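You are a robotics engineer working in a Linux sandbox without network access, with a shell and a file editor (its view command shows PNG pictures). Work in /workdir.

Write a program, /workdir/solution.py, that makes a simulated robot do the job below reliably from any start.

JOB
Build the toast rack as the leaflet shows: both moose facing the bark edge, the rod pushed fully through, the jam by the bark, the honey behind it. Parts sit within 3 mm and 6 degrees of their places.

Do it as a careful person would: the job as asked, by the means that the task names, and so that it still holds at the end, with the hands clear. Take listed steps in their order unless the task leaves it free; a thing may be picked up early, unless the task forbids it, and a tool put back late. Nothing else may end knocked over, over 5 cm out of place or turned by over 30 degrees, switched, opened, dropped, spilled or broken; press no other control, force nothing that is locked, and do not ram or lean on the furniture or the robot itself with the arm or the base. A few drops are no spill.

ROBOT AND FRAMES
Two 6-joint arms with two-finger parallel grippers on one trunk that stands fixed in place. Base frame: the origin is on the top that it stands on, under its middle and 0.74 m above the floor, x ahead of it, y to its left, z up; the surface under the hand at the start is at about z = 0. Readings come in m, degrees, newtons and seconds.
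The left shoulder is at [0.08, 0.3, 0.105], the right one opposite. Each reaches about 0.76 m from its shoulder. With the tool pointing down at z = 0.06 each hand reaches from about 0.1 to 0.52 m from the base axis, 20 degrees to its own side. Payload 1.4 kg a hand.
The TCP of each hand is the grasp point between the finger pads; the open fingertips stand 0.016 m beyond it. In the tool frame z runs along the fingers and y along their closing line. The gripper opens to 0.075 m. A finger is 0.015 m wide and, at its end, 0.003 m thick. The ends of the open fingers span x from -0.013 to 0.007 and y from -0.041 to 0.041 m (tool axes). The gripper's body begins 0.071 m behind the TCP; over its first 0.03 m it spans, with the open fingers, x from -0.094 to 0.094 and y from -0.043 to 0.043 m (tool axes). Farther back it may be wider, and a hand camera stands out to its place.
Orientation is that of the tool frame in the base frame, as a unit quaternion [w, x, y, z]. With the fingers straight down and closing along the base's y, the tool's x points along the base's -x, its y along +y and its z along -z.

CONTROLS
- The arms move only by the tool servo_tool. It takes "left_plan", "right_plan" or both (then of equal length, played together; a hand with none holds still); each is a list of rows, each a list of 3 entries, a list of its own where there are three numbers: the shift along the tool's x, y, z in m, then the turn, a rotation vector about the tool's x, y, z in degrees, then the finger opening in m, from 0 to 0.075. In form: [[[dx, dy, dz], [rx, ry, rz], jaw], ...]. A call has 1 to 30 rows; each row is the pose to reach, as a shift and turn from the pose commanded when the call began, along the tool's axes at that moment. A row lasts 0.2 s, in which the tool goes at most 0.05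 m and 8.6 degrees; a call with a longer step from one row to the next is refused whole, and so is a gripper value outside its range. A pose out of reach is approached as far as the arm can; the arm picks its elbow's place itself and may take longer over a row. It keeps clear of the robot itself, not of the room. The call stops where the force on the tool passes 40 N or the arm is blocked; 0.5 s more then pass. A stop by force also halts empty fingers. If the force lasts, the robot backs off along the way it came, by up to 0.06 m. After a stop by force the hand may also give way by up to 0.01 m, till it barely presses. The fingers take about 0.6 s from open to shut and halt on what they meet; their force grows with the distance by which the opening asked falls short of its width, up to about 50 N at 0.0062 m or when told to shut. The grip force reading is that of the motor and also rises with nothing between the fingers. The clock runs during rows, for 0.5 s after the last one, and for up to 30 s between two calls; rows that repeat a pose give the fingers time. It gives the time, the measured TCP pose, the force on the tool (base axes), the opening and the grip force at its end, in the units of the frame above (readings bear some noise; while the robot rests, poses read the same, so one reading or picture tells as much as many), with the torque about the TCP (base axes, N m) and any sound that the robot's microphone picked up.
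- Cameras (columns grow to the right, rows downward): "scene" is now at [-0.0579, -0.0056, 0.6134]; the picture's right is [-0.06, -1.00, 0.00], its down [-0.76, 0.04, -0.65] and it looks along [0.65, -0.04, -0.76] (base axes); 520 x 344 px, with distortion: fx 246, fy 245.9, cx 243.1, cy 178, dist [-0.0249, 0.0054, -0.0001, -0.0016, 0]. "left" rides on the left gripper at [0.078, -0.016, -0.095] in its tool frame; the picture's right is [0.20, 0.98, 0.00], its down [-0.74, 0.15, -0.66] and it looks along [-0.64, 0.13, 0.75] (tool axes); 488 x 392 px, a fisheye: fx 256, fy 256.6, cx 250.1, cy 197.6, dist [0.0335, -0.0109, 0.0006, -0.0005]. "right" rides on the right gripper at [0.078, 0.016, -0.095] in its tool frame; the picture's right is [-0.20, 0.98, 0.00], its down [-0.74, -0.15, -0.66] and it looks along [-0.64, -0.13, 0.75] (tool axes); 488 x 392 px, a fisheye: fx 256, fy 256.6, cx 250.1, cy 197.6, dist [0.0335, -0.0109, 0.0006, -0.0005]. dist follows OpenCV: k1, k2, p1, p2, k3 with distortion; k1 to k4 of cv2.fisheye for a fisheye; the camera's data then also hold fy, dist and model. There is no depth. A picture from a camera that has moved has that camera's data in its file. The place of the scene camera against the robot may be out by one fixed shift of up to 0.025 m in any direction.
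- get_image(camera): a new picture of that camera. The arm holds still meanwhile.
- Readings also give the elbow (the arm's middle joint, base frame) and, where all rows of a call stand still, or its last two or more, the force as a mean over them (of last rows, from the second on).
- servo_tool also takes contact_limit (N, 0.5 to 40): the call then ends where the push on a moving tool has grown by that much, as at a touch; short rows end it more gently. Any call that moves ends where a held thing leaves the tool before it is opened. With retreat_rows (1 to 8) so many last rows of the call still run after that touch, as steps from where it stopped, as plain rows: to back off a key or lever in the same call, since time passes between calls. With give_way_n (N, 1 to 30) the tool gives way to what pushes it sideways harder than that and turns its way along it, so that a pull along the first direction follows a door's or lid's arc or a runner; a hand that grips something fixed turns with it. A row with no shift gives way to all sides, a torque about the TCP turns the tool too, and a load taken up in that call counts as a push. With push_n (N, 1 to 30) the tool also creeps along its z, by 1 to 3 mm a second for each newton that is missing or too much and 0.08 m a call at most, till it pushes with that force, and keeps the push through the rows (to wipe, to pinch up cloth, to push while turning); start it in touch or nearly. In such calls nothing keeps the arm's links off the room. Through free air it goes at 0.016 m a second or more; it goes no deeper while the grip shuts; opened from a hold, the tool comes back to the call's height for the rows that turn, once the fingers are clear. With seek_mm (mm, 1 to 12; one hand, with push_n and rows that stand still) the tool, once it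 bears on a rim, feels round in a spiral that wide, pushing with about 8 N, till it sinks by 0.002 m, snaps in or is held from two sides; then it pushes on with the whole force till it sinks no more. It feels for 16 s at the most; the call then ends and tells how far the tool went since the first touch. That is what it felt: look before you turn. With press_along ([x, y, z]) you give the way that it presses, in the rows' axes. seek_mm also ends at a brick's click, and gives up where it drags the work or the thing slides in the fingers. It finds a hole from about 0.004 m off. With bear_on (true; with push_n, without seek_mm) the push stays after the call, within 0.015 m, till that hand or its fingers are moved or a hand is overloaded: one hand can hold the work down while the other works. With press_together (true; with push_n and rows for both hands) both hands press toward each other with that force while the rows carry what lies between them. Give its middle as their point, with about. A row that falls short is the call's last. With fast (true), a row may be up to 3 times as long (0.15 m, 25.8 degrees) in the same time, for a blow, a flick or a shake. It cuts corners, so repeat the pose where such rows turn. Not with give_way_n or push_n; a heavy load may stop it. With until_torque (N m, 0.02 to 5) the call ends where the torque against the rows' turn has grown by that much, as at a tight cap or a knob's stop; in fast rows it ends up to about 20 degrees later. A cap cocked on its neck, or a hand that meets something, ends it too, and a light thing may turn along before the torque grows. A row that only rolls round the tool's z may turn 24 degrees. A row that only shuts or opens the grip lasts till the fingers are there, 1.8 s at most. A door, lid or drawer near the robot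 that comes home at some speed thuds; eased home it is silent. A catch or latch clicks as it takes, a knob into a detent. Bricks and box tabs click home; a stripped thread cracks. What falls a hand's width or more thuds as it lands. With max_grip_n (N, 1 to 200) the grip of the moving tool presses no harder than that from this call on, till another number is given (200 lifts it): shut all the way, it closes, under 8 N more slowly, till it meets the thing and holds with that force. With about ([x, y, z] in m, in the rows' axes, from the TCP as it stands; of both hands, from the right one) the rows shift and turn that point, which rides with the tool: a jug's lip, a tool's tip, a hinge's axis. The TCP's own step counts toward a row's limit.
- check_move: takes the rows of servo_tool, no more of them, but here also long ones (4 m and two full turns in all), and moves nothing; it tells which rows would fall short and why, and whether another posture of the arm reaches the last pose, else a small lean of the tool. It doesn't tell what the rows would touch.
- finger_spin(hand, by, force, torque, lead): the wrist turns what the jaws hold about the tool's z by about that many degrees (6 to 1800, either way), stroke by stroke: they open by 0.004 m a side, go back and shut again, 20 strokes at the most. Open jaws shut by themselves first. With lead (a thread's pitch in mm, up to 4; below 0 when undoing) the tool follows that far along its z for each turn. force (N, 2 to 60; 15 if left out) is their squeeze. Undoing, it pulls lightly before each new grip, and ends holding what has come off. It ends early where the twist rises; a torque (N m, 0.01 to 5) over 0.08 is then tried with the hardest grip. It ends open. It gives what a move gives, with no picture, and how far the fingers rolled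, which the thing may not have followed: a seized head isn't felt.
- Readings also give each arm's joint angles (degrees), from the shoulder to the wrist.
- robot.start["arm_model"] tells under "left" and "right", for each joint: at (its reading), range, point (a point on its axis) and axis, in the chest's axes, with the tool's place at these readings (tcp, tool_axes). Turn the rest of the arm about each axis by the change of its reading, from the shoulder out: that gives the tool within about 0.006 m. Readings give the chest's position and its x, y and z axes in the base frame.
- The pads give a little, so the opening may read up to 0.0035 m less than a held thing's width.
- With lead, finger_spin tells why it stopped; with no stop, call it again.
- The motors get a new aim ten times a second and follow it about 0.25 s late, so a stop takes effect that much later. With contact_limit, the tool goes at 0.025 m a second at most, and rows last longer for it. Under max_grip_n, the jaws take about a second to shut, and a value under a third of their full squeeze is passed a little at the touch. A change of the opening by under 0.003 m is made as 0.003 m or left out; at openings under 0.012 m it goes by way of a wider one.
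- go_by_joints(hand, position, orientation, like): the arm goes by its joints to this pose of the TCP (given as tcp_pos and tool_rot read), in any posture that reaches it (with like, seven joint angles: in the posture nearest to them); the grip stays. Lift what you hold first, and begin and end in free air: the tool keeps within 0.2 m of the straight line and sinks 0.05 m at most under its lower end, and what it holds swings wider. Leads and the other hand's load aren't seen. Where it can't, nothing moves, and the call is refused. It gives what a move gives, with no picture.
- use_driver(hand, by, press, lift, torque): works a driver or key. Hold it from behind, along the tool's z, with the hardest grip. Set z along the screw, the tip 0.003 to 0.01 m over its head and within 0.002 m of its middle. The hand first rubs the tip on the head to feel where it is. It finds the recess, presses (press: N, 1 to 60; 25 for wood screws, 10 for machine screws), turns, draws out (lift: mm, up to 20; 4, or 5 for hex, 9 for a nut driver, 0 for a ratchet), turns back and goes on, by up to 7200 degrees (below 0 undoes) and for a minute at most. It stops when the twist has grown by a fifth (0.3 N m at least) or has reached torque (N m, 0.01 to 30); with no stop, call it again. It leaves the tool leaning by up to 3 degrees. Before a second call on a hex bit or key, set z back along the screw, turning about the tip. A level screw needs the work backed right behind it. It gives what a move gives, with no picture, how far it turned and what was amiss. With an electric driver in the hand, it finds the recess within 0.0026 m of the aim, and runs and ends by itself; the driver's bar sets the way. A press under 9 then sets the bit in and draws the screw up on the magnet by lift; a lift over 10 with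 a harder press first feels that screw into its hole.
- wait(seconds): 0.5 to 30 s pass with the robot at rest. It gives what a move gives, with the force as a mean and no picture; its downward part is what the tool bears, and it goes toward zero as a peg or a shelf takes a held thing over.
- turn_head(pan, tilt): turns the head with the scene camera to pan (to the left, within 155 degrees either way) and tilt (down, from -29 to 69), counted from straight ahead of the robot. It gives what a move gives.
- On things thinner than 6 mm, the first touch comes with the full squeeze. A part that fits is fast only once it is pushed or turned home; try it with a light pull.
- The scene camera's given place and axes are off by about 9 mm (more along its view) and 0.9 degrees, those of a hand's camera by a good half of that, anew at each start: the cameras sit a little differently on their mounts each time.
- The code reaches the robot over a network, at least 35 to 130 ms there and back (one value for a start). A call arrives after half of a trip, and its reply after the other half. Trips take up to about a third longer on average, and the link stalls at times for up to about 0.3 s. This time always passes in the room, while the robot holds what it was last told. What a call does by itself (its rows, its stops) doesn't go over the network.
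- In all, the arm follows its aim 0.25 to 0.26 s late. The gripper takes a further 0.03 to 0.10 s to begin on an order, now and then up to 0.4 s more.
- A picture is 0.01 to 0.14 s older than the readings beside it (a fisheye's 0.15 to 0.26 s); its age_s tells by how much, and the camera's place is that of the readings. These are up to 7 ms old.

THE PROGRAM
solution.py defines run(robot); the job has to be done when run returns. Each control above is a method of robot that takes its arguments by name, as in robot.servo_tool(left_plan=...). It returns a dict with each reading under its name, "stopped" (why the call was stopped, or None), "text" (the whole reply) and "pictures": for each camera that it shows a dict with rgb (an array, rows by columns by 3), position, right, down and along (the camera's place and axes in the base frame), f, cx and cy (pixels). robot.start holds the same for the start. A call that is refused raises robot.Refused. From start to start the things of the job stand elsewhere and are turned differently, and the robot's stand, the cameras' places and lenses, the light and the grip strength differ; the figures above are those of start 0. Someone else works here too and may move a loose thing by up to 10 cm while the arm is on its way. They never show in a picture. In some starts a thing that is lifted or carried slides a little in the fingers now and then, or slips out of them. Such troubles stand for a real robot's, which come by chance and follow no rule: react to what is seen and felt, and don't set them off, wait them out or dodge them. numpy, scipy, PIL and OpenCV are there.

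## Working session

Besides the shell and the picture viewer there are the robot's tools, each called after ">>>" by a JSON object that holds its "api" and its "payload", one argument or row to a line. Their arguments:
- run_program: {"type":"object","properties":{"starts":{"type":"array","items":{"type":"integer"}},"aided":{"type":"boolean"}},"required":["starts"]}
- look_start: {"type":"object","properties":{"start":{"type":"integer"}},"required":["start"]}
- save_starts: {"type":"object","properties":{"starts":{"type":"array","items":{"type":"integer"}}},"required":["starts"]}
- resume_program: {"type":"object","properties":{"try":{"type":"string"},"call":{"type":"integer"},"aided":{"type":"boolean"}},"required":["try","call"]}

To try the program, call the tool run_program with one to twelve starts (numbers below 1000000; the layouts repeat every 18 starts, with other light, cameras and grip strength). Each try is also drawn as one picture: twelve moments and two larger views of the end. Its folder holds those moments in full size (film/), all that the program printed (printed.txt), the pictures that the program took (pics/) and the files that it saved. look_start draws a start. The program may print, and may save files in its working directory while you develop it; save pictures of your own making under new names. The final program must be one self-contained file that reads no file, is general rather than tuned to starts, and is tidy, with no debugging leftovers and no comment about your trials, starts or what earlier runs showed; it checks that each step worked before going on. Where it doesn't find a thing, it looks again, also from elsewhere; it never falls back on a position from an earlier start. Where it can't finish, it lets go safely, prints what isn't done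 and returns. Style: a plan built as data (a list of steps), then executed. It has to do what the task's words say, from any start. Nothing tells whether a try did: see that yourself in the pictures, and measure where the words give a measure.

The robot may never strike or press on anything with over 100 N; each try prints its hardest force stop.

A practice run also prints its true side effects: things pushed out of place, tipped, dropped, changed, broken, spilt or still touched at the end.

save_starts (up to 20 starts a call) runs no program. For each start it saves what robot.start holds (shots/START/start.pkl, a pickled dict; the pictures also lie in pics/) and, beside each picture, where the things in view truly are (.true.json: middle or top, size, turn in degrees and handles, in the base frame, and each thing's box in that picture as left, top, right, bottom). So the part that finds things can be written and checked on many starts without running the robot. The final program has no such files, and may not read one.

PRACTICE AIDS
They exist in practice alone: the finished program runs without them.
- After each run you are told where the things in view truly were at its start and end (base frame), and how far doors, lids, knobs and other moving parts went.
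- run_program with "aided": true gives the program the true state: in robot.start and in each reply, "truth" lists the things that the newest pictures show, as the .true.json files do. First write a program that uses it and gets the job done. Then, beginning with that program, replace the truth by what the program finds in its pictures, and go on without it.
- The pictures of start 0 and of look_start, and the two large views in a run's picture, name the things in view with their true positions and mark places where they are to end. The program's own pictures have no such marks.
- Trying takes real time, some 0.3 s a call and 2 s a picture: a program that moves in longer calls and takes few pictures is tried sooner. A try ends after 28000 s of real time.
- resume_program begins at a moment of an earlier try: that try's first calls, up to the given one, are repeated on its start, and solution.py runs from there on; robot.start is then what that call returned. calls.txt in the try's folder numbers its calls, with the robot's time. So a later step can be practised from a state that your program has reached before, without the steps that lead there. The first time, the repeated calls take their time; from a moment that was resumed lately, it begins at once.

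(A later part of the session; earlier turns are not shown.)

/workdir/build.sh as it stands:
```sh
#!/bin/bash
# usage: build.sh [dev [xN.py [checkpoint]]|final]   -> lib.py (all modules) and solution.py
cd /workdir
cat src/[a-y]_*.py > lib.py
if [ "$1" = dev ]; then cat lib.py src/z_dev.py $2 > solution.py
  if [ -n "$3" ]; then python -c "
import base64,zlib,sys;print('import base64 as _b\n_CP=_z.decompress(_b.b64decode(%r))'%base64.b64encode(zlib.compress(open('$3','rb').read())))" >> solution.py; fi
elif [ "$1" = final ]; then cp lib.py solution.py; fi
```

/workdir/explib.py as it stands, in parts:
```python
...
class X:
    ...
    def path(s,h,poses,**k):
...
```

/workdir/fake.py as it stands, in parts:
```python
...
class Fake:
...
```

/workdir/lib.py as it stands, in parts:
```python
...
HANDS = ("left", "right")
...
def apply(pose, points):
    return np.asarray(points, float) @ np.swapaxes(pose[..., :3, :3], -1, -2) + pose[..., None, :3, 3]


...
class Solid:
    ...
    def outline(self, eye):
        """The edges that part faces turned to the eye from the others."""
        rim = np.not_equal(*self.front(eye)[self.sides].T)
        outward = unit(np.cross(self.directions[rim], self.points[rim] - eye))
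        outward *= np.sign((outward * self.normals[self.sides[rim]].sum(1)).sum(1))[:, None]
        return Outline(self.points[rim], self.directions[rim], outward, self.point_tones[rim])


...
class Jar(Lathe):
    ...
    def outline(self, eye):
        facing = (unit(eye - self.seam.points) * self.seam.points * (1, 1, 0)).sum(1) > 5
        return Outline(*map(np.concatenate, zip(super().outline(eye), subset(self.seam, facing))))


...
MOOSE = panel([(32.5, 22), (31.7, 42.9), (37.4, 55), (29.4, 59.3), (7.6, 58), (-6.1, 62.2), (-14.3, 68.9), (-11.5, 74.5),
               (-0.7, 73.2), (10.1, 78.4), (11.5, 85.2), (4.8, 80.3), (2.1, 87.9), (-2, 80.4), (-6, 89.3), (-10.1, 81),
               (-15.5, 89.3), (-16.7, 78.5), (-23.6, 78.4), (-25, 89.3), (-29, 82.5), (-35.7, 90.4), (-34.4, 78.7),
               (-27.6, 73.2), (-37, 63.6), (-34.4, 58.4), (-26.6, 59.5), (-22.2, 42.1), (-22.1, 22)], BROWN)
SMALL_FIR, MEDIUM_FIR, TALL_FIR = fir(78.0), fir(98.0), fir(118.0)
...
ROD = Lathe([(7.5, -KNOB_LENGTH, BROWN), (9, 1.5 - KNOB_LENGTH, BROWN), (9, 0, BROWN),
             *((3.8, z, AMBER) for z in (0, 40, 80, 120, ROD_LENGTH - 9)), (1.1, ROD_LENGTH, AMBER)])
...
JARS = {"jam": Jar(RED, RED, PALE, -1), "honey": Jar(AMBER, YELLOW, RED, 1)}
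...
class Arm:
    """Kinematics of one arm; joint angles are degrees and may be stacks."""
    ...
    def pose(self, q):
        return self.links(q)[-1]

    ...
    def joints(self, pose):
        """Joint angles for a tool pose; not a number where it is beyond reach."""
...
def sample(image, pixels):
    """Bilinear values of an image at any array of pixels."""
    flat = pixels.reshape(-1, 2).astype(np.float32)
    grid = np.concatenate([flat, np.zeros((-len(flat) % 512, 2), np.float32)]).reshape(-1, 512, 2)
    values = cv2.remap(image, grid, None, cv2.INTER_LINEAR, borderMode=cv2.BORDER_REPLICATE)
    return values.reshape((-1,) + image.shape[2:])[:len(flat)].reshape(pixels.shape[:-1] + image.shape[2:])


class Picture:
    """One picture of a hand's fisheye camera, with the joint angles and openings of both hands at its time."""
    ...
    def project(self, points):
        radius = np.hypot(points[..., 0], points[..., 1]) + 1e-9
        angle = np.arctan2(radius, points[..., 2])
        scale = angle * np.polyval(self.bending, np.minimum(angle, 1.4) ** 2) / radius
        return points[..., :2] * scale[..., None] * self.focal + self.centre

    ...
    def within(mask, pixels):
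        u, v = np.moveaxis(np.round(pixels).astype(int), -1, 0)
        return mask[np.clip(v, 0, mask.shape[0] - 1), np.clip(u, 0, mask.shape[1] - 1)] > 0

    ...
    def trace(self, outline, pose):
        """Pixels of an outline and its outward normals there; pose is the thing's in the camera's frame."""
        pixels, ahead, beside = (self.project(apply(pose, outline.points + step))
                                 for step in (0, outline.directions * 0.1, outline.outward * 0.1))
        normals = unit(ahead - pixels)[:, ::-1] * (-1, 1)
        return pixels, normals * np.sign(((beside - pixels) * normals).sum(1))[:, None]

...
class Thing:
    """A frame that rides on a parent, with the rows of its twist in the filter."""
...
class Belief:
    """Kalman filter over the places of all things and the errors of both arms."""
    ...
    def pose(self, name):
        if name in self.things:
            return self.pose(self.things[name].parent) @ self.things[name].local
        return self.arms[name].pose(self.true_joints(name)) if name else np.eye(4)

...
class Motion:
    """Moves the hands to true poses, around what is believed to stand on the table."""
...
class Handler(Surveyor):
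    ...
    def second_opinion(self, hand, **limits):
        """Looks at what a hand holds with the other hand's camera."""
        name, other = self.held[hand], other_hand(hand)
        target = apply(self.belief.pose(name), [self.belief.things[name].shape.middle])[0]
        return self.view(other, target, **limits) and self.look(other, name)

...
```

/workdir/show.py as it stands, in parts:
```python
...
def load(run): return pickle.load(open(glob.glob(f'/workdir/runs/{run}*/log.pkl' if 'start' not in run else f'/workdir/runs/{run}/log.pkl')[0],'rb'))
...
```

```bash
cd /workdir; cat > cpl.py <<'E'
"""load a checkpoint into a fake robot"""
from fake import *
import glob
lib.note=lambda *a:None
def restore(path,cls=None):
    S=pickle.load(open(glob.glob(path)[0],'rb')); cls=cls or Builder; n=int(path.split('start')[1].split('/')[0])%18
    j=cls.__new__(cls); j.stroke=[]; j.last_seen={}; j.__dict__.update(S['attrs']); j.album=[]; j.rng=np.random.default_rng(0); f=j.robot=Fake(n)
    j.arms={h:Arm(S['start'],h) for h in HANDS}; b=j.belief=Belief(j.arms); b.cov,b.errors,b.joints=S['cov'],S['errors'],S['joints']
    b.things={n:Thing(p,l,JARS.get(s) or vars(lib).get(s or ''),r) for n,(p,l,s,r) in S['things'].items()}
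    for h in HANDS:
        f.P[h]=j.arms[h].pose(j.joints[h]); f.r[h+'_tcp_pos']=f.P[h][:3,3]/1000; f.r[h+'_tool_rot']=np.roll(Rotation.from_matrix(f.P[h][:3,:3]).as_quat(),1); f.r[h+'_finger_gap']=j.gap[h]/1000; f.K[h]=j.mount[h]
    return j
E
python - <<'E'
from cpl import *
j=restore('runs/015_start19/cp_trouble*')
cl=Motion.clearance
def c(s,h,q,*a,**k):
    r=cl(s,h,q,*a,**k)
    if len(q)==40: print(np.sort(r)[::-1][:6], s.arms[h].pose(q[0])[:3,3])
    return r
Motion.clearance=c
t=time.time(); print(j.second_opinion('left',distance=(170,300),slant=(30,70)),time.time()-t, j.belief.pose('left'),j.belief.pose('right'),j.fence)
E
```

```text
[-18.8 -20.1 -20.3 -20.4 -22.9 -23.6] [299.9  96.2 157.2]
[-13.7 -14.  -16.9 -17.2 -18.1 -19.9] [259.4 119.8 163.6]
[ -5.7  -7.   -7.7 -13.5 -13.8 -17.5] [290.1 113.8 144.4]
[ -9.  -10.9 -12.  -12.7 -13.1 -14.1] [246.6  89.6 163.5]
[11.4  6.7 -1.3 -2.3 -3.1 -4.1] [264.5 103.7 180.7]
[ 3.   1.3  0.1 -0.2 -2.9 -3.1] [255.7  80.5 178.1]
[  6.    0.1  -6.1 -10.5 -12.4 -12.5] [268.6 147.7 161.4]
[ 13.2   0.1  -3.8  -8.8  -9.2 -11.9] [233.4  94.9 183.1]
False 0.15701603889465332 [[ -0.9   0.1   0.4 262.1]
 [  0.1   1.   -0.1 139.5]
 [ -0.4  -0.   -0.9 134. ]
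 [  0.    0.    0.    1. ]] [[  -0.9    0.3    0.4  279.1]
 [   0.3    0.9   -0.1 -371.4]
 [  -0.4   -0.    -0.9  237.3]
 [   0.     0.     0.     1. ]] 412.46536059131995
```

```bash
cd /workdir; cat > cols.py <<'E'
from show import *
from lib import *
np.set_printoptions(precision=2,suppress=True,linewidth=200)
SH=lambda n: MOOSE if 'moose' in n else SMALL_FIR if 'small' in n else MEDIUM_FIR if 'medium' in n else TALL_FIR if 'tall' in n else ROD
for run in sys.argv[1:]:
    D=load(run); acc={}
    for e in D['ev']:
        if e['kind']=='fit' and e['ok']>0.7 and 'board' not in e['name'] and any(k in e['name'] for k in('moose','fir','rod')):
            p=Picture(D['log'][e['pic']][2]['pictures'][e['hand']],e['hand'],e['joints'],e['gap']); sh=SH(e['name'])
            n=p.trace(p.outline(sh,e['pose']),e['pose']); 
            if not len(n[0]): continue
            L=np.log(p.rgb+6); F=np.dstack([L[...,0]-L[...,1],L[...,1]-L[...,2],L[...,1]]); med=np.median(F[p.lens>0],0); F[...,2]-=med[2]
            k=(e['hand'][0],'moose' if sh is MOOSE else 'rod' if sh is ROD else 'fir')
            acc.setdefault(k,[]).append(sample(F,n[0]-n[1]*3))
            cam=e['poses'][e['hand']+' camera']; B=e['poses']['block']
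            for tag,pts in (('table',apply(B,[(x,y,-34) for x in (-100,-130,120) for y in (-100,-50,0)])),('block',apply(B,[(x,y,0) for x in (-48,50) for y in (-100,-50,0,60)]))):
                px=p.project(apply(inv(cam),pts)); px=px[p.within(p.lens,px)]
                if len(px): acc.setdefault((e['hand'][0],tag),[]).append(sample(F,px))
    for k in sorted(acc):
        a=np.concatenate(acc[k]); q=np.percentile(a,[10,50,90] if k[1] in('moose','fir','rod') else [25,50,75],axis=0); print(run[3:],k,'rg',q[:,0],'gb',q[:,1],'g-med',q[:,2])
E
./build.sh; python cols.py 015_start24 015_start19 012_start14 009_start16 2>&1 | tail -42
```

```text
_start24 ('l', 'block') rg [0.15 0.28 0.33] gb [0.51 0.6  0.66] g-med [-1.03  0.11  0.36]
_start24 ('l', 'fir') rg [-0.4  -0.2   0.21] gb [0.49 0.66 0.78] g-med [-1.49 -0.94 -0.31]
_start24 ('l', 'moose') rg [-0.13  0.41  0.52] gb [0.42 0.63 0.81] g-med [-1.67 -1.24 -0.54]
_start24 ('l', 'table') rg [0.16 0.3  0.34] gb [0.47 0.55 0.59] g-med [-0.93 -0.06  0.05]
_start24 ('r', 'block') rg [0.22 0.25 0.3 ] gb [0.48 0.54 0.59] g-med [-0.97  0.23  0.44]
_start24 ('r', 'fir') rg [-0.46 -0.28  0.28] gb [0.45 0.6  0.77] g-med [-1.29 -0.74 -0.07]
_start24 ('r', 'moose') rg [0.18 0.4  0.56] gb [0.32 0.49 0.69] g-med [-1.79 -1.33 -0.68]
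_start24 ('r', 'rod') rg [-0.35  0.35  0.55] gb [0.35 0.51 1.11] g-med [-1.9  -1.28 -0.21]
_start24 ('r', 'table') rg [0.3  0.32 0.34] gb [0.51 0.54 0.59] g-med [-0.28 -0.08  0.02]
_start19 ('l', 'block') rg [0.04 0.2  0.24] gb [0.47 0.51 0.56] g-med [-1.08  0.09  0.4 ]
_start19 ('l', 'fir') rg [-0.54 -0.33  0.12] gb [0.46 0.57 0.69] g-med [-1.32 -0.78 -0.18]
_start19 ('l', 'moose') rg [-0.2   0.33  0.44] gb [0.34 0.49 0.64] g-med [-1.77 -1.29 -0.68]
_start19 ('l', 'table') rg [0.06 0.25 0.28] gb [0.45 0.49 0.52] g-med [-0.24 -0.02  0.12]
_start19 ('r', 'block') rg [0.16 0.18 0.19] gb [0.45 0.5  0.52] g-med [0.13 0.23 0.42]
_start19 ('r', 'fir') rg [-0.56 -0.4   0.11] gb [0.44 0.58 0.68] g-med [-1.36 -0.81 -0.11]
_start19 ('r', 'rod') rg [0.21 0.25 0.32] gb [0.36 1.15 1.33] g-med [-1.53 -0.19  0.06]
_start19 ('r', 'table') rg [0.22 0.24 0.26] gb [0.47 0.48 0.49] g-med [-0.31 -0.2  -0.08]
_start14 ('l', 'block') rg [0.23 0.26 0.29] gb [0.53 0.57 0.64] g-med [-0.37  0.28  0.33]
_start14 ('l', 'fir') rg [-0.4  -0.25  0.3 ] gb [0.37 0.7  0.84] g-med [-1.59 -0.77 -0.25]
_start14 ('l', 'moose') rg [-0.13  0.4   0.54] gb [0.43 0.6  0.77] g-med [-1.7  -1.26 -0.51]
_start14 ('l', 'table') rg [0.13 0.28 0.31] gb [0.49 0.58 0.65] g-med [-0.62 -0.03  0.09]
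_start14 ('r', 'block') rg [0.2  0.23 0.25] gb [0.52 0.55 0.58] g-med [0.16 0.28 0.34]
_start14 ('r', 'fir') rg [-0.45 -0.29  0.16] gb [0.49 0.69 0.84] g-med [-1.27 -0.76 -0.25]
_start14 ('r', 'moose') rg [0.19 0.42 0.55] gb [0.52 0.63 0.81] g-med [-1.41 -0.8   0.1 ]
_start14 ('r', 'rod') rg [0.2  0.25 0.45] gb [0.5  1.03 1.18] g-med [-1.33 -0.03  0.14]
_start14 ('r', 'table') rg [0.28 0.29 0.32] gb [0.53 0.58 0.61] g-med [-0.32 -0.21 -0.08]
Traceback (most recent call last):
  File "/workdir/cols.py", line 9, in <module>
    p=Picture(D['log'][e['pic']][2]['pictures'][e['hand']],e['hand'],e['joints'],e['gap']); sh=SH(e['name'])
  File "/workdir/lib.py", line 408, in __init__
    self.hand, self.joints, self.gaps = hand, dict(joints), dict(gaps)
                                              ~~~~^^^^^^^^
TypeError: cannot convert dictionary update sequence element #0 to a sequence
```

```bash
cd /workdir && ls && wc -l src/* && cat build.sh && cat x2.py && free -m && nproc
```

```text
blk0.pkl
blockfit.py
build.sh
cal0.py
calfit0.py
calfit1.py
calfit2.py
calg.py
calls.py
cols.py
cpl.py
e1.py
e2.py
e3.py
explib.py
fake.py
feas.py
fing.pkl
fing.py
gam.py
jartest.py
kin.py
lag.py
lag2.py
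lib.py
pics
rect.py
rect2.py
refit.py
runs
shapefit.py
sheet.py
shots
show.py
solution.py
src
start0
t1.py
t2.py
t3.py
t4.py
t5.py
t6.py
t7.py
tones.py
up.py
v
vis.py
x1.py
x2.py
  276 src/a_kit.py
  111 src/b_arm.py
  160 src/c_see.py
  164 src/d_belief.py
   61 src/e_find.py
  226 src/f_move.py
  185 src/g_look.py
  142 src/h_hold.py
   62 src/i_panel.py
  120 src/j_rod.py
   63 src/z_dev.py
 1570 total
#!/bin/bash
# usage: build.sh [dev [xN.py [checkpoint]]|final]   -> lib.py (all modules) and solution.py
cd /workdir
cat src/[a-y]_*.py > lib.py
if [ "$1" = dev ]; then cat lib.py src/z_dev.py $2 > solution.py
  if [ -n "$3" ]; then python -c "
import base64,zlib,sys;print('import base64 as _b\n_CP=_z.decompress(_b.b64decode(%r))'%base64.b64encode(zlib.compress(open('$3','rb').read())))" >> solution.py; fi
elif [ "$1" = final ]; then cp lib.py solution.py; fi
def experiment(robot):
    j=survey(Builder,robot); b=j.belief
    try:
        for shape,slot in [(MOOSE,0),(SMALL_FIR,1),(SMALL_FIR,5),(MEDIUM_FIR,2),(MEDIUM_FIR,4),(TALL_FIR,3),(MOOSE,6)]:
            if not any(t.parent=='block' and t.shape is shape and norm(t.local[:3,3]-SLOTS[slot][:3,3])<9 for t in b.things.values()):
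                j.fit_panel(shape,slot); _dump(j,f'slot{slot}')
        if b.things['rod'].parent!='block': j.thread_rod(); _dump(j,'thread')
        if j.rod_depth()<165: j.push_rod(); _dump(j,'push')
        for n in JARS:
            if b.things[n].parent!='block':
                try: j.fit_jar_in_well(n)
                except Trouble as t:
                    if 'not where' not in str(t): raise
                    say(t); b.forget(n); j.find_jar(n,len(j.album)-1); j.fit_jar_in_well(n)
                _dump(j,n)
        print('ALL DONE')
    except Trouble as t:
        say(t); j.moved=True; j.rest(); _dump(j,'trouble')
               total        used        free      shared  buff/cache   available
Mem:            3984         359        3388          13         458        3625
Swap:              0           0           0
2
```

```bash
cd /workdir && cat src/a_kit.py src/b_arm.py
```

```text
"""Builds the toast rack: panels into the block, the rod through them, the jars into the wells.

Lengths are millimetres, poses are 4 x 4 matrices, and twists are (shift, rotation vector).
The hand cameras fit outlines of the known parts; one Kalman filter turns those fits into the
places of the parts and the errors of the arms.
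"""
from collections import namedtuple
from copy import copy

import cv2
import numpy as np
from numpy.linalg import inv, norm
from scipy.sparse.csgraph import dijkstra
from scipy.spatial.transform import Rotation

HANDS = ("left", "right")


class Trouble(Exception):
    """A step did not work."""


# ---------------------------------------------------------------- geometry

def frame(rotation=np.eye(3), origin=(0, 0, 0)):
    """Poses from rotations and origins, either of which may be a stack."""
    rotation, origin = np.asarray(rotation, float), np.asarray(origin, float)
    pose = np.zeros(np.broadcast_shapes(rotation.shape[:-2], origin.shape[:-1]) + (4, 4))
    pose[..., :3, :3], pose[..., :3, 3], pose[..., 3, 3] = rotation, origin, 1
    return pose


def shift(x=0.0, y=0.0, z=0.0):
    return frame(origin=np.stack(np.broadcast_arrays(x, y, z), -1))


def turn(axis, degrees):
    angle = np.radians(degrees)
    i, j = {"x": (1, 2), "y": (2, 0), "z": (0, 1)}[axis]
    pose = frame(origin=np.zeros(np.shape(angle) + (3,)))
    pose[..., i, i] = pose[..., j, j] = np.cos(angle)
    pose[..., j, i], pose[..., i, j] = np.sin(angle), -np.sin(angle)
    return pose


def from_twist(twist):
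    twist = np.asarray(twist, float)
    return frame(Rotation.from_rotvec(twist[..., 3:]).as_matrix(), twist[..., :3])


def to_twist(pose):
    return np.concatenate([pose[..., :3, 3], Rotation.from_matrix(pose[..., :3, :3]).as_rotvec()], -1)


def adjoint(pose):
    """Takes a twist in the axes of the pose to the axes that the pose is given in."""
    rotation = pose[:3, :3]
    return np.block([[rotation, np.cross(pose[:3, 3], rotation.T).T], [np.zeros((3, 3)), rotation]])


def apply(pose, points):
    return np.asarray(points, float) @ np.swapaxes(pose[..., :3, :3], -1, -2) + pose[..., None, :3, 3]


def unit(vectors):
    return vectors / (norm(vectors, axis=-1, keepdims=True) + 1e-12)


def spread(millimetres, degrees):
    """Standard deviations of a twist."""
    return np.r_[np.broadcast_to(millimetres, 3), np.radians(np.broadcast_to(degrees, 3))]


def along(corners, spacing, closed=True):
    """Points and directions at the middles of equal pieces of the sides of a polygon."""
    corners = np.asarray(corners, float)
    points, directions = [], []
    for a, b in zip(corners, np.roll(corners, -1, 0) if closed else corners[1:]):
        count = max(1, round(norm(b - a) / spacing))
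        points += [a + (b - a) * (k + 0.5) / count for k in range(count)]
        directions += [unit(b - a)] * count
    return np.array(points), np.array(directions)


DOWN = turn("y", 180)


# ---------------------------------------------------------------- shapes

PALE, DARK, GREEN, BROWN, RED, YELLOW, AMBER = range(7)

Outline = namedtuple("Outline", "points directions outward tones")


def subset(outline, keep):
    return Outline(*(column[keep] for column in outline))


class Section:
    """Signed distance to a plane polygon."""

    def __init__(self, corners):
        corners = np.asarray(corners, float)
        self.low, self.high = corners.min(0) - 40, corners.max(0) + 40
        image = np.zeros(((self.high - self.low) * 2 + 2).astype(int)[::-1], np.uint8)
        cv2.fillPoly(image, [np.round((corners - self.low) * 2).astype(np.int32)], 1)
        outside, inside = (cv2.distanceTransform(part, cv2.DIST_L2, 5) for part in (1 - image, image))
        self.field = (outside - inside) / 2

    def distance(self, u, v):
        near_u, near_v = np.clip(u, self.low[0], self.high[0]), np.clip(v, self.low[1], self.high[1])
        inner = self.field[((near_v - self.low[1]) * 2 + 0.5).astype(int), ((near_u - self.low[0]) * 2 + 0.5).astype(int)]
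        return inner + np.hypot(u - near_u, v - near_v)


class Solid:
    """A polyhedron made of rings of corners, joined by quadrilaterals and capped at both ends."""

    convex = False

    def __init__(self, rings, tones):
        self.corners = rings.reshape(-1, 3)
        self.middle = (self.corners.min(0) + self.corners.max(0)) / 2
        self.radius = norm(self.corners - self.middle, axis=1).max()
        self.tones = set(tones)
        index = np.arange(len(self.corners)).reshape(rings.shape[:2])
        onward = np.roll(index, -1, 1)
        bands = np.stack([index[:-1], onward[:-1], onward[1:], index[1:]], -1).reshape(-1, 4)
        self.faces = [index[0, ::-1], index[-1], *bands]
        self.centres = np.array([self.corners[face].mean(0) for face in self.faces])
        normals = np.array([np.cross(self.corners[f], self.corners[np.roll(f, -1)]).sum(0) for f in self.faces])
        self.normals = unit(normals) * np.sign((normals * self.centres).sum())
        sides = {}
        for number, face in enumerate(self.faces):
            for a, b in zip(face, np.roll(face, -1)):
                sides.setdefault((min(a, b), max(a, b)), []).append(number)
        columns = []
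        for (a, b), pair in sides.items():
            points, directions = along(self.corners[[a, b]], 2.0, closed=False)
            count = len(points)
            columns.append((points, directions, np.tile(pair, (count, 1)), np.full(count, tones[a // rings.shape[1]])))
        self.points, self.directions, self.sides, self.point_tones = map(np.concatenate, zip(*columns))
        self.cloud = self.points[np.unique(np.round(self.points / 7), axis=0, return_index=True)[1]]

    def front(self, eye):
        """Which faces are turned to the eye; a cap that is seen at a graze only mirrors the room, and does not count."""
        return (self.normals * unit(eye - self.centres)).sum(1) > 0.17 * (np.arange(len(self.faces)) < 2)

    def outline(self, eye):
        """The edges that part faces turned to the eye from the others."""
        rim = np.not_equal(*self.front(eye)[self.sides].T)
        outward = unit(np.cross(self.directions[rim], self.points[rim] - eye))
        outward *= np.sign((outward * self.normals[self.sides[rim]].sum(1)).sum(1))[:, None]
        return Outline(self.points[rim], self.directions[rim], outward, self.point_tones[rim])


class Prism(Solid):
    """A polygon in x and z, drawn out along y."""

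    def __init__(self, corners, width, tone):
        self.polygon, self.width, self.section = np.array(corners, float), width, Section(corners)
        ring = np.concatenate([np.linspace(a, b, int(norm(b - a) // 25) + 1, endpoint=False)
                               for a, b in zip(self.polygon, np.roll(self.polygon, -1, 0))])
        super().__init__(np.array([np.insert(ring, 1, y, 1) for y in (-width / 2, width / 2)]), [tone] * 2)

    def distance(self, points):
        flat = self.section.distance(points[..., 0], points[..., 2])
        side = np.abs(points[..., 1]) - self.width / 2
        return np.hypot(np.maximum(flat, 0), np.maximum(side, 0)) + np.minimum(np.maximum(flat, side), 0)


class Lathe(Solid):
    """A profile of (radius, z, tone), turned about z."""

    def __init__(self, profile):
        radii, heights, tones = np.array(profile).T
        self.section = Section(np.c_[np.r_[radii, -radii[::-1]], np.r_[heights, heights[::-1]]])
        angles = np.arange(32) * np.pi / 16
        rings = [np.c_[r * np.cos(angles), r * np.sin(angles), np.full(32, z)] for r, z in zip(radii, heights)]
        super().__init__(np.array(rings), tones.astype(int))

    def distance(self, points):
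        return self.section.distance(np.hypot(points[..., 0], points[..., 1]), points[..., 2])


class Jar(Lathe):
    """A jar, known by its outline and by the seam under its lid, where a tone falls off upward or downward."""

    convex = True

    def __init__(self, body, lid, seam, sense):
        super().__init__([(19.3, -24.5, body), (21.3, -22.3, body), (21.3, 15.5, lid), (21.3, 24.5, lid)])
        self.colour = body
        ring = np.c_[np.cos(np.arange(48) * np.pi / 24), np.sin(np.arange(48) * np.pi / 24), np.zeros(48)]
        self.seam = Outline(ring * 21.2 + (0, 0, 15.3), np.cross(ring, (0, 0, 1)), np.tile((0, 0, sense), (48, 1)), np.full(48, seam))

    def outline(self, eye):
        facing = (unit(eye - self.seam.points) * self.seam.points * (1, 1, 0)).sum(1) > 5
        return Outline(*map(np.concatenate, zip(super().outline(eye), subset(self.seam, facing))))


class Slotted(Prism):
    """Pale wood, known by the rims of its top: holes run clockwise, its border the other way."""

    convex = True

    def __init__(self, corners, width, height, rims):
        super().__init__(corners, width, PALE)
        rims = [along(rim, 3.5 if np.ptp(rim, axis=0).max() < 50 else 8.0) for rim in rims]
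        points, directions = (np.insert(np.concatenate(column), 2, 0, 1) for column in zip(*rims))
        self.rims = Outline(points + (0, 0, height), directions, np.cross(directions, (0, 0, 1)), np.full(len(points), PALE))

    def outline(self, eye):
        return self.rims


# ---------------------------------------------------------------- the kit

BOX = np.array([(1, 1), (1, -1), (-1, -1), (-1, 1)])
RING = np.c_[np.cos(np.arange(36) * np.pi / 18), -np.sin(np.arange(36) * np.pi / 18)]


def slot_rim(slot):
    return apply(slot, np.insert(BOX * (20.75, 3.8), 2, 0, 1))[:, :2]


# Block: the origin is the middle of its top, x leads away from the bark and y towards the wells.
BLOCK_HEIGHT, WELL_DEPTH = 34.0, 14.0
SLOTS = [shift(1.0, 42.5 - 26.0 * k) for k in range(7)]
WELLS = {"jam": (-28.1, 97.6), "honey": (30.0, 97.6)}
BLOCK = Slotted([(-59, 0), (-59, -BLOCK_HEIGHT), (61, -BLOCK_HEIGHT), (61, 0)], 265.0, 0.0,
                [*map(slot_rim, SLOTS), *(RING * 22.5 + well for well in WELLS.values()), BOX[::-1] * (59.6, 132.1) + (1, 0)])

# Parts boards: the origin is the middle of the underside, and two rails with two seats each run along y.
SEATS = [shift(x, y, 26.5) @ turn("z", -90) for x in (5, 90) for y in (57.8, -57.8)]
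BOARD = Slotted([(-125, 0), (125, 0), (125, 10), (103, 10), (103, 26), (77, 26), (77, 10), (18, 10), (18, 26),
                 (-8, 26), (-8, 10), (-125, 10)], 230.0, 26.0, [*map(slot_rim, SEATS)])

# Panels: the origin is the middle of the root of the tab, x leads away from the head and z up.
TAB_WIDTH, TAB_DEPTH, THICKNESS, HOLE_HEIGHT = 40.0, 14.0, 6.0, 12.0


def panel(figure, tone):
    half = TAB_WIDTH / 2
    foot = [(-40, 22), (-40, 0), (-half, 0), (-half, -TAB_DEPTH), (half, -TAB_DEPTH), (half, 0), (40, 0), (40, 22)]
    return Prism(foot + figure, THICKNESS, tone)


def fir(top):
    tiers = [(36.7, 0.0), (15.3, 0.36), (28.1, 0.338), (9.5, 0.67), (19.2, 0.649), (0.9, 1.0)]
    side = [(x, 22 + part * (top - 22)) for x, part in tiers]
    return panel(side + [(-x, z) for x, z in side[::-1]], GREEN)


MOOSE = panel([(32.5, 22), (31.7, 42.9), (37.4, 55), (29.4, 59.3), (7.6, 58), (-6.1, 62.2), (-14.3, 68.9), (-11.5, 74.5),
               (-0.7, 73.2), (10.1, 78.4), (11.5, 85.2), (4.8, 80.3), (2.1, 87.9), (-2, 80.4), (-6, 89.3), (-10.1, 81),
               (-15.5, 89.3), (-16.7, 78.5), (-23.6, 78.4), (-25, 89.3), (-29, 82.5), (-35.7, 90.4), (-34.4, 78.7),
               (-27.6, 73.2), (-37, 63.6), (-34.4, 58.4), (-26.6, 59.5), (-22.2, 42.1), (-22.1, 22)], BROWN)
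SMALL_FIR, MEDIUM_FIR, TALL_FIR = fir(78.0), fir(98.0), fir(118.0)

# Rod: the origin is the inner face of the knob, and z leads to the point.
ROD_LENGTH, KNOB_LENGTH = 172.0, 22.0
ROD = Lathe([(7.5, -KNOB_LENGTH, BROWN), (9, 1.5 - KNOB_LENGTH, BROWN), (9, 0, BROWN),
             *((3.8, z, AMBER) for z in (0, 40, 80, 120, ROD_LENGTH - 9)), (1.1, ROD_LENGTH, AMBER)])

# Jars: the origin is the middle, and z leads to the lid.
JAR_HEIGHT = 49.0
JARS = {"jam": Jar(RED, RED, PALE, -1), "honey": Jar(AMBER, YELLOW, RED, 1)}

# What each board brings, and where on it.
PACKING = {
    "moose board": {"first moose": (MOOSE, SEATS[0]), "second moose": (MOOSE, SEATS[1]), "tall fir": (TALL_FIR, SEATS[3])},
    "fir board": {"first small fir": (SMALL_FIR, SEATS[0]), "second small fir": (SMALL_FIR, SEATS[1]),
                  "first medium fir": (MEDIUM_FIR, SEATS[2]), "second medium fir": (MEDIUM_FIR, SEATS[3]),
                  "rod": (ROD, shift(-95, -75, 27) @ turn("x", -90))},
}

# ---------------------------------------------------------------- arms and hands

# One finger, with y counted outward from its pad: elbow, knee, tip outside, tip inside, heel, far edge.
FINGER = np.array([(6.9, 24.5, -52.9), (6.9, 7.4, -12.0), (6.8, 2.6, 15.4), (5.7, 0.3, 16.1), (-7.9, -0.4, 11.5),
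                   (-53.6, 2.6, -38.9)])
FINGER_ROOT = np.array([(7, 5.5, -66), (7, 25.5, -66), (-70, 5.5, -71), (-66, 25.5, -71)])
OPEN = 75.0


class Fingers:
    """The outline of a hand's fingers as its own camera sees them."""

    convex = True

    def __init__(self, gap):
        self.gap = gap

    def outline(self, eye):
        parts = []
        for side in (1, -1):
            corners = (FINGER + (0, self.gap / 2, 0)) * (1, side, 1)
            for k, outward in enumerate([(0, side, 0), (0, side, 0), (0, 0, 1), (0, -side, 0), (0, -side, 0)]):
                if k < 3 or self.gap / 2 - eye[1] * side > 6:
                    points, directions = along(corners[k:k + 2], 3.0, closed=False)
                    keep = slice(1, -1) if len(points) > 2 else slice(None)
                    parts += [(p, d, outward, DARK) for p, d in zip(points[keep], directions[keep])]
        return Outline(*map(np.array, zip(*parts)))


def hand_parts(gap):
    """The corners of the convex pieces of a hand: fingers and body, and last its wrist and camera."""
    tip = np.r_[FINGER[1:5], [(-30, 1, -12), (-26, 7.4, -12)]]
    wedge = np.r_[FINGER[[0, 1, 5]], tip[-2:], [(7, 1, -12), (-50, 24.5, -53)], FINGER_ROOT]
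    fingers = [(piece + (0, gap / 2, 0)) * (1, side, 1) for piece in (tip, wedge) for side in (1, -1)]
    body = np.array([(x, y, z) for x in (10, -94) for y in (-48, 48) for z in (-66, -101)])
    wrist = np.array([(x, y, z) for x in (-10, -80) for y in (-40, 40) for z in (-100, -260)])
    camera = np.array([(x, y, z) for x in (70, 122) for y in (-42, 42) for z in (-92, -140)])
    return fingers + [body, wrist, camera]


class Arm:
    """Kinematics of one arm; joint angles are degrees and may be stacks."""

    def __init__(self, start, hand):
        model = start["arm_model"][hand]
        moving = [k for k, axis in enumerate(model["axis"]) if any(axis)]
        at = np.array(model["at"])[moving]
        self.low, self.high = np.array(model["range"])[moving].T
        points = (np.array(model["point"] + [model["tcp"]])[moving + [-1]] + start["chest position"]) * 1000
        axes = np.array(model["axis"])[moving]
        self.base = points[0] * (1, 1, 0)
        plane = apply(turn("z", -at[0] * axes[0, 2]), points - self.base)
        self.shoulder = plane[1] * (1, 0, 1)
        upper, fore = np.diff(plane[1:4], axis=0)
        self.upper, self.fore = norm(upper), norm(fore)
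        self.crook = np.degrees(np.arctan2(fore[0], fore[2])) - at[1] - at[2]
        wrist = points[4] + axes[4] * ((points[5] - points[4]) @ axes[4])
        self.drop = norm(wrist - points[3])
        self.tool = np.array(model["tool_axes"]) @ (points[6] - wrist) * (1, 0, 1)

    def links(self, q):
        """The frames at the six joints, and the tool."""
        q = np.moveaxis(np.asarray(q, float), -1, 0)
        steps = [shift(*self.base) @ turn("z", -q[0]), shift(*self.shoulder) @ turn("y", q[1]),
                 shift(z=self.upper) @ turn("y", q[2] + self.crook),
                 shift(z=self.fore) @ turn("y", q[3] - self.crook - 180),
                 shift(z=-self.drop) @ turn("x", q[4] - 90), turn("z", q[5]), DOWN @ shift(*self.tool)]
        frames = steps[:1]
        for step in steps[1:]:
            frames.append(frames[-1] @ step)
        return frames

    def pose(self, q):
        return self.links(q)[-1]

    def jacobian(self, q):
        """Twist of the tool, in base axes, for each degree of each joint."""
        axes = [(0, 0, -1), (0, 1, 0), (0, 1, 0), (0, 1, 0), (1, 0, 0), (0, 0, 1)]
        return np.radians([adjoint(link)[:, 3:] @ axis for link, axis in zip(self.links(q), axes)]).T

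    def joints(self, pose):
        """Joint angles for a tool pose; not a number where it is beyond reach."""
        wrist = pose[..., :3, 3] - pose[..., :3, :3] @ self.tool - self.base
        swing = np.degrees(np.arctan2(wrist[..., 1], wrist[..., 0]))
        r = turn("z", -swing) @ pose @ DOWN
        pitch = np.arctan2(r[..., 0, 2], r[..., 2, 2])
        lean = np.degrees(np.arcsin(np.clip(-r[..., 1, 2], -1, 1)))
        roll = np.degrees(np.arctan2(r[..., 1, 0], r[..., 1, 1]))
        out = np.hypot(wrist[..., 0], wrist[..., 1]) + self.drop * np.sin(pitch) - self.shoulder[0]
        up = wrist[..., 2] + self.drop * np.cos(pitch) - self.shoulder[2]
        with np.errstate(invalid="ignore"):
            bend = np.arccos((out ** 2 + up ** 2 - self.upper ** 2 - self.fore ** 2) / (2 * self.upper * self.fore))
        lift = np.degrees(np.arctan2(out, up) - np.arctan2(self.fore * np.sin(bend), self.upper + self.fore * np.cos(bend)))
        elbow = np.degrees(bend) - self.crook
        return np.stack([-swing, lift, elbow, np.degrees(pitch) + 180 - lift - elbow, lean + 90, roll], -1)

    def leeway(self, q):
        """Degrees that are left to the nearest joint stop or to the stretched arm."""
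        room = np.minimum(q - self.low, self.high - q).min(-1)
        return np.nan_to_num(np.minimum(room, q[..., 2] + self.crook - 15), nan=-99)

    def error_terms(self, q):
        """Shapes that the difference between true and read joint angles takes: zero, gearing and sag."""
        links = self.links(q)
        weight = apply(links[5], [(0, 0, -40)])[..., 0, :]
        sag = [np.cross(weight - link[..., :3, 3], (0, 0, -1))[..., None, :] @ link[..., :3, axis, None]
               for link, axis in zip(links, (2, 1, 1, 1, 0, 2))]
        sag = np.stack(sag, -1)[..., 0, 0, :] / (1, 300, 250, 100, 100, 1)
        return np.stack([np.ones_like(sag), (q - np.array([0, 15, 100, 55, 90, 0])) / 60, sag - (0, 1, 1, 0, 0, 0)], -2)
```

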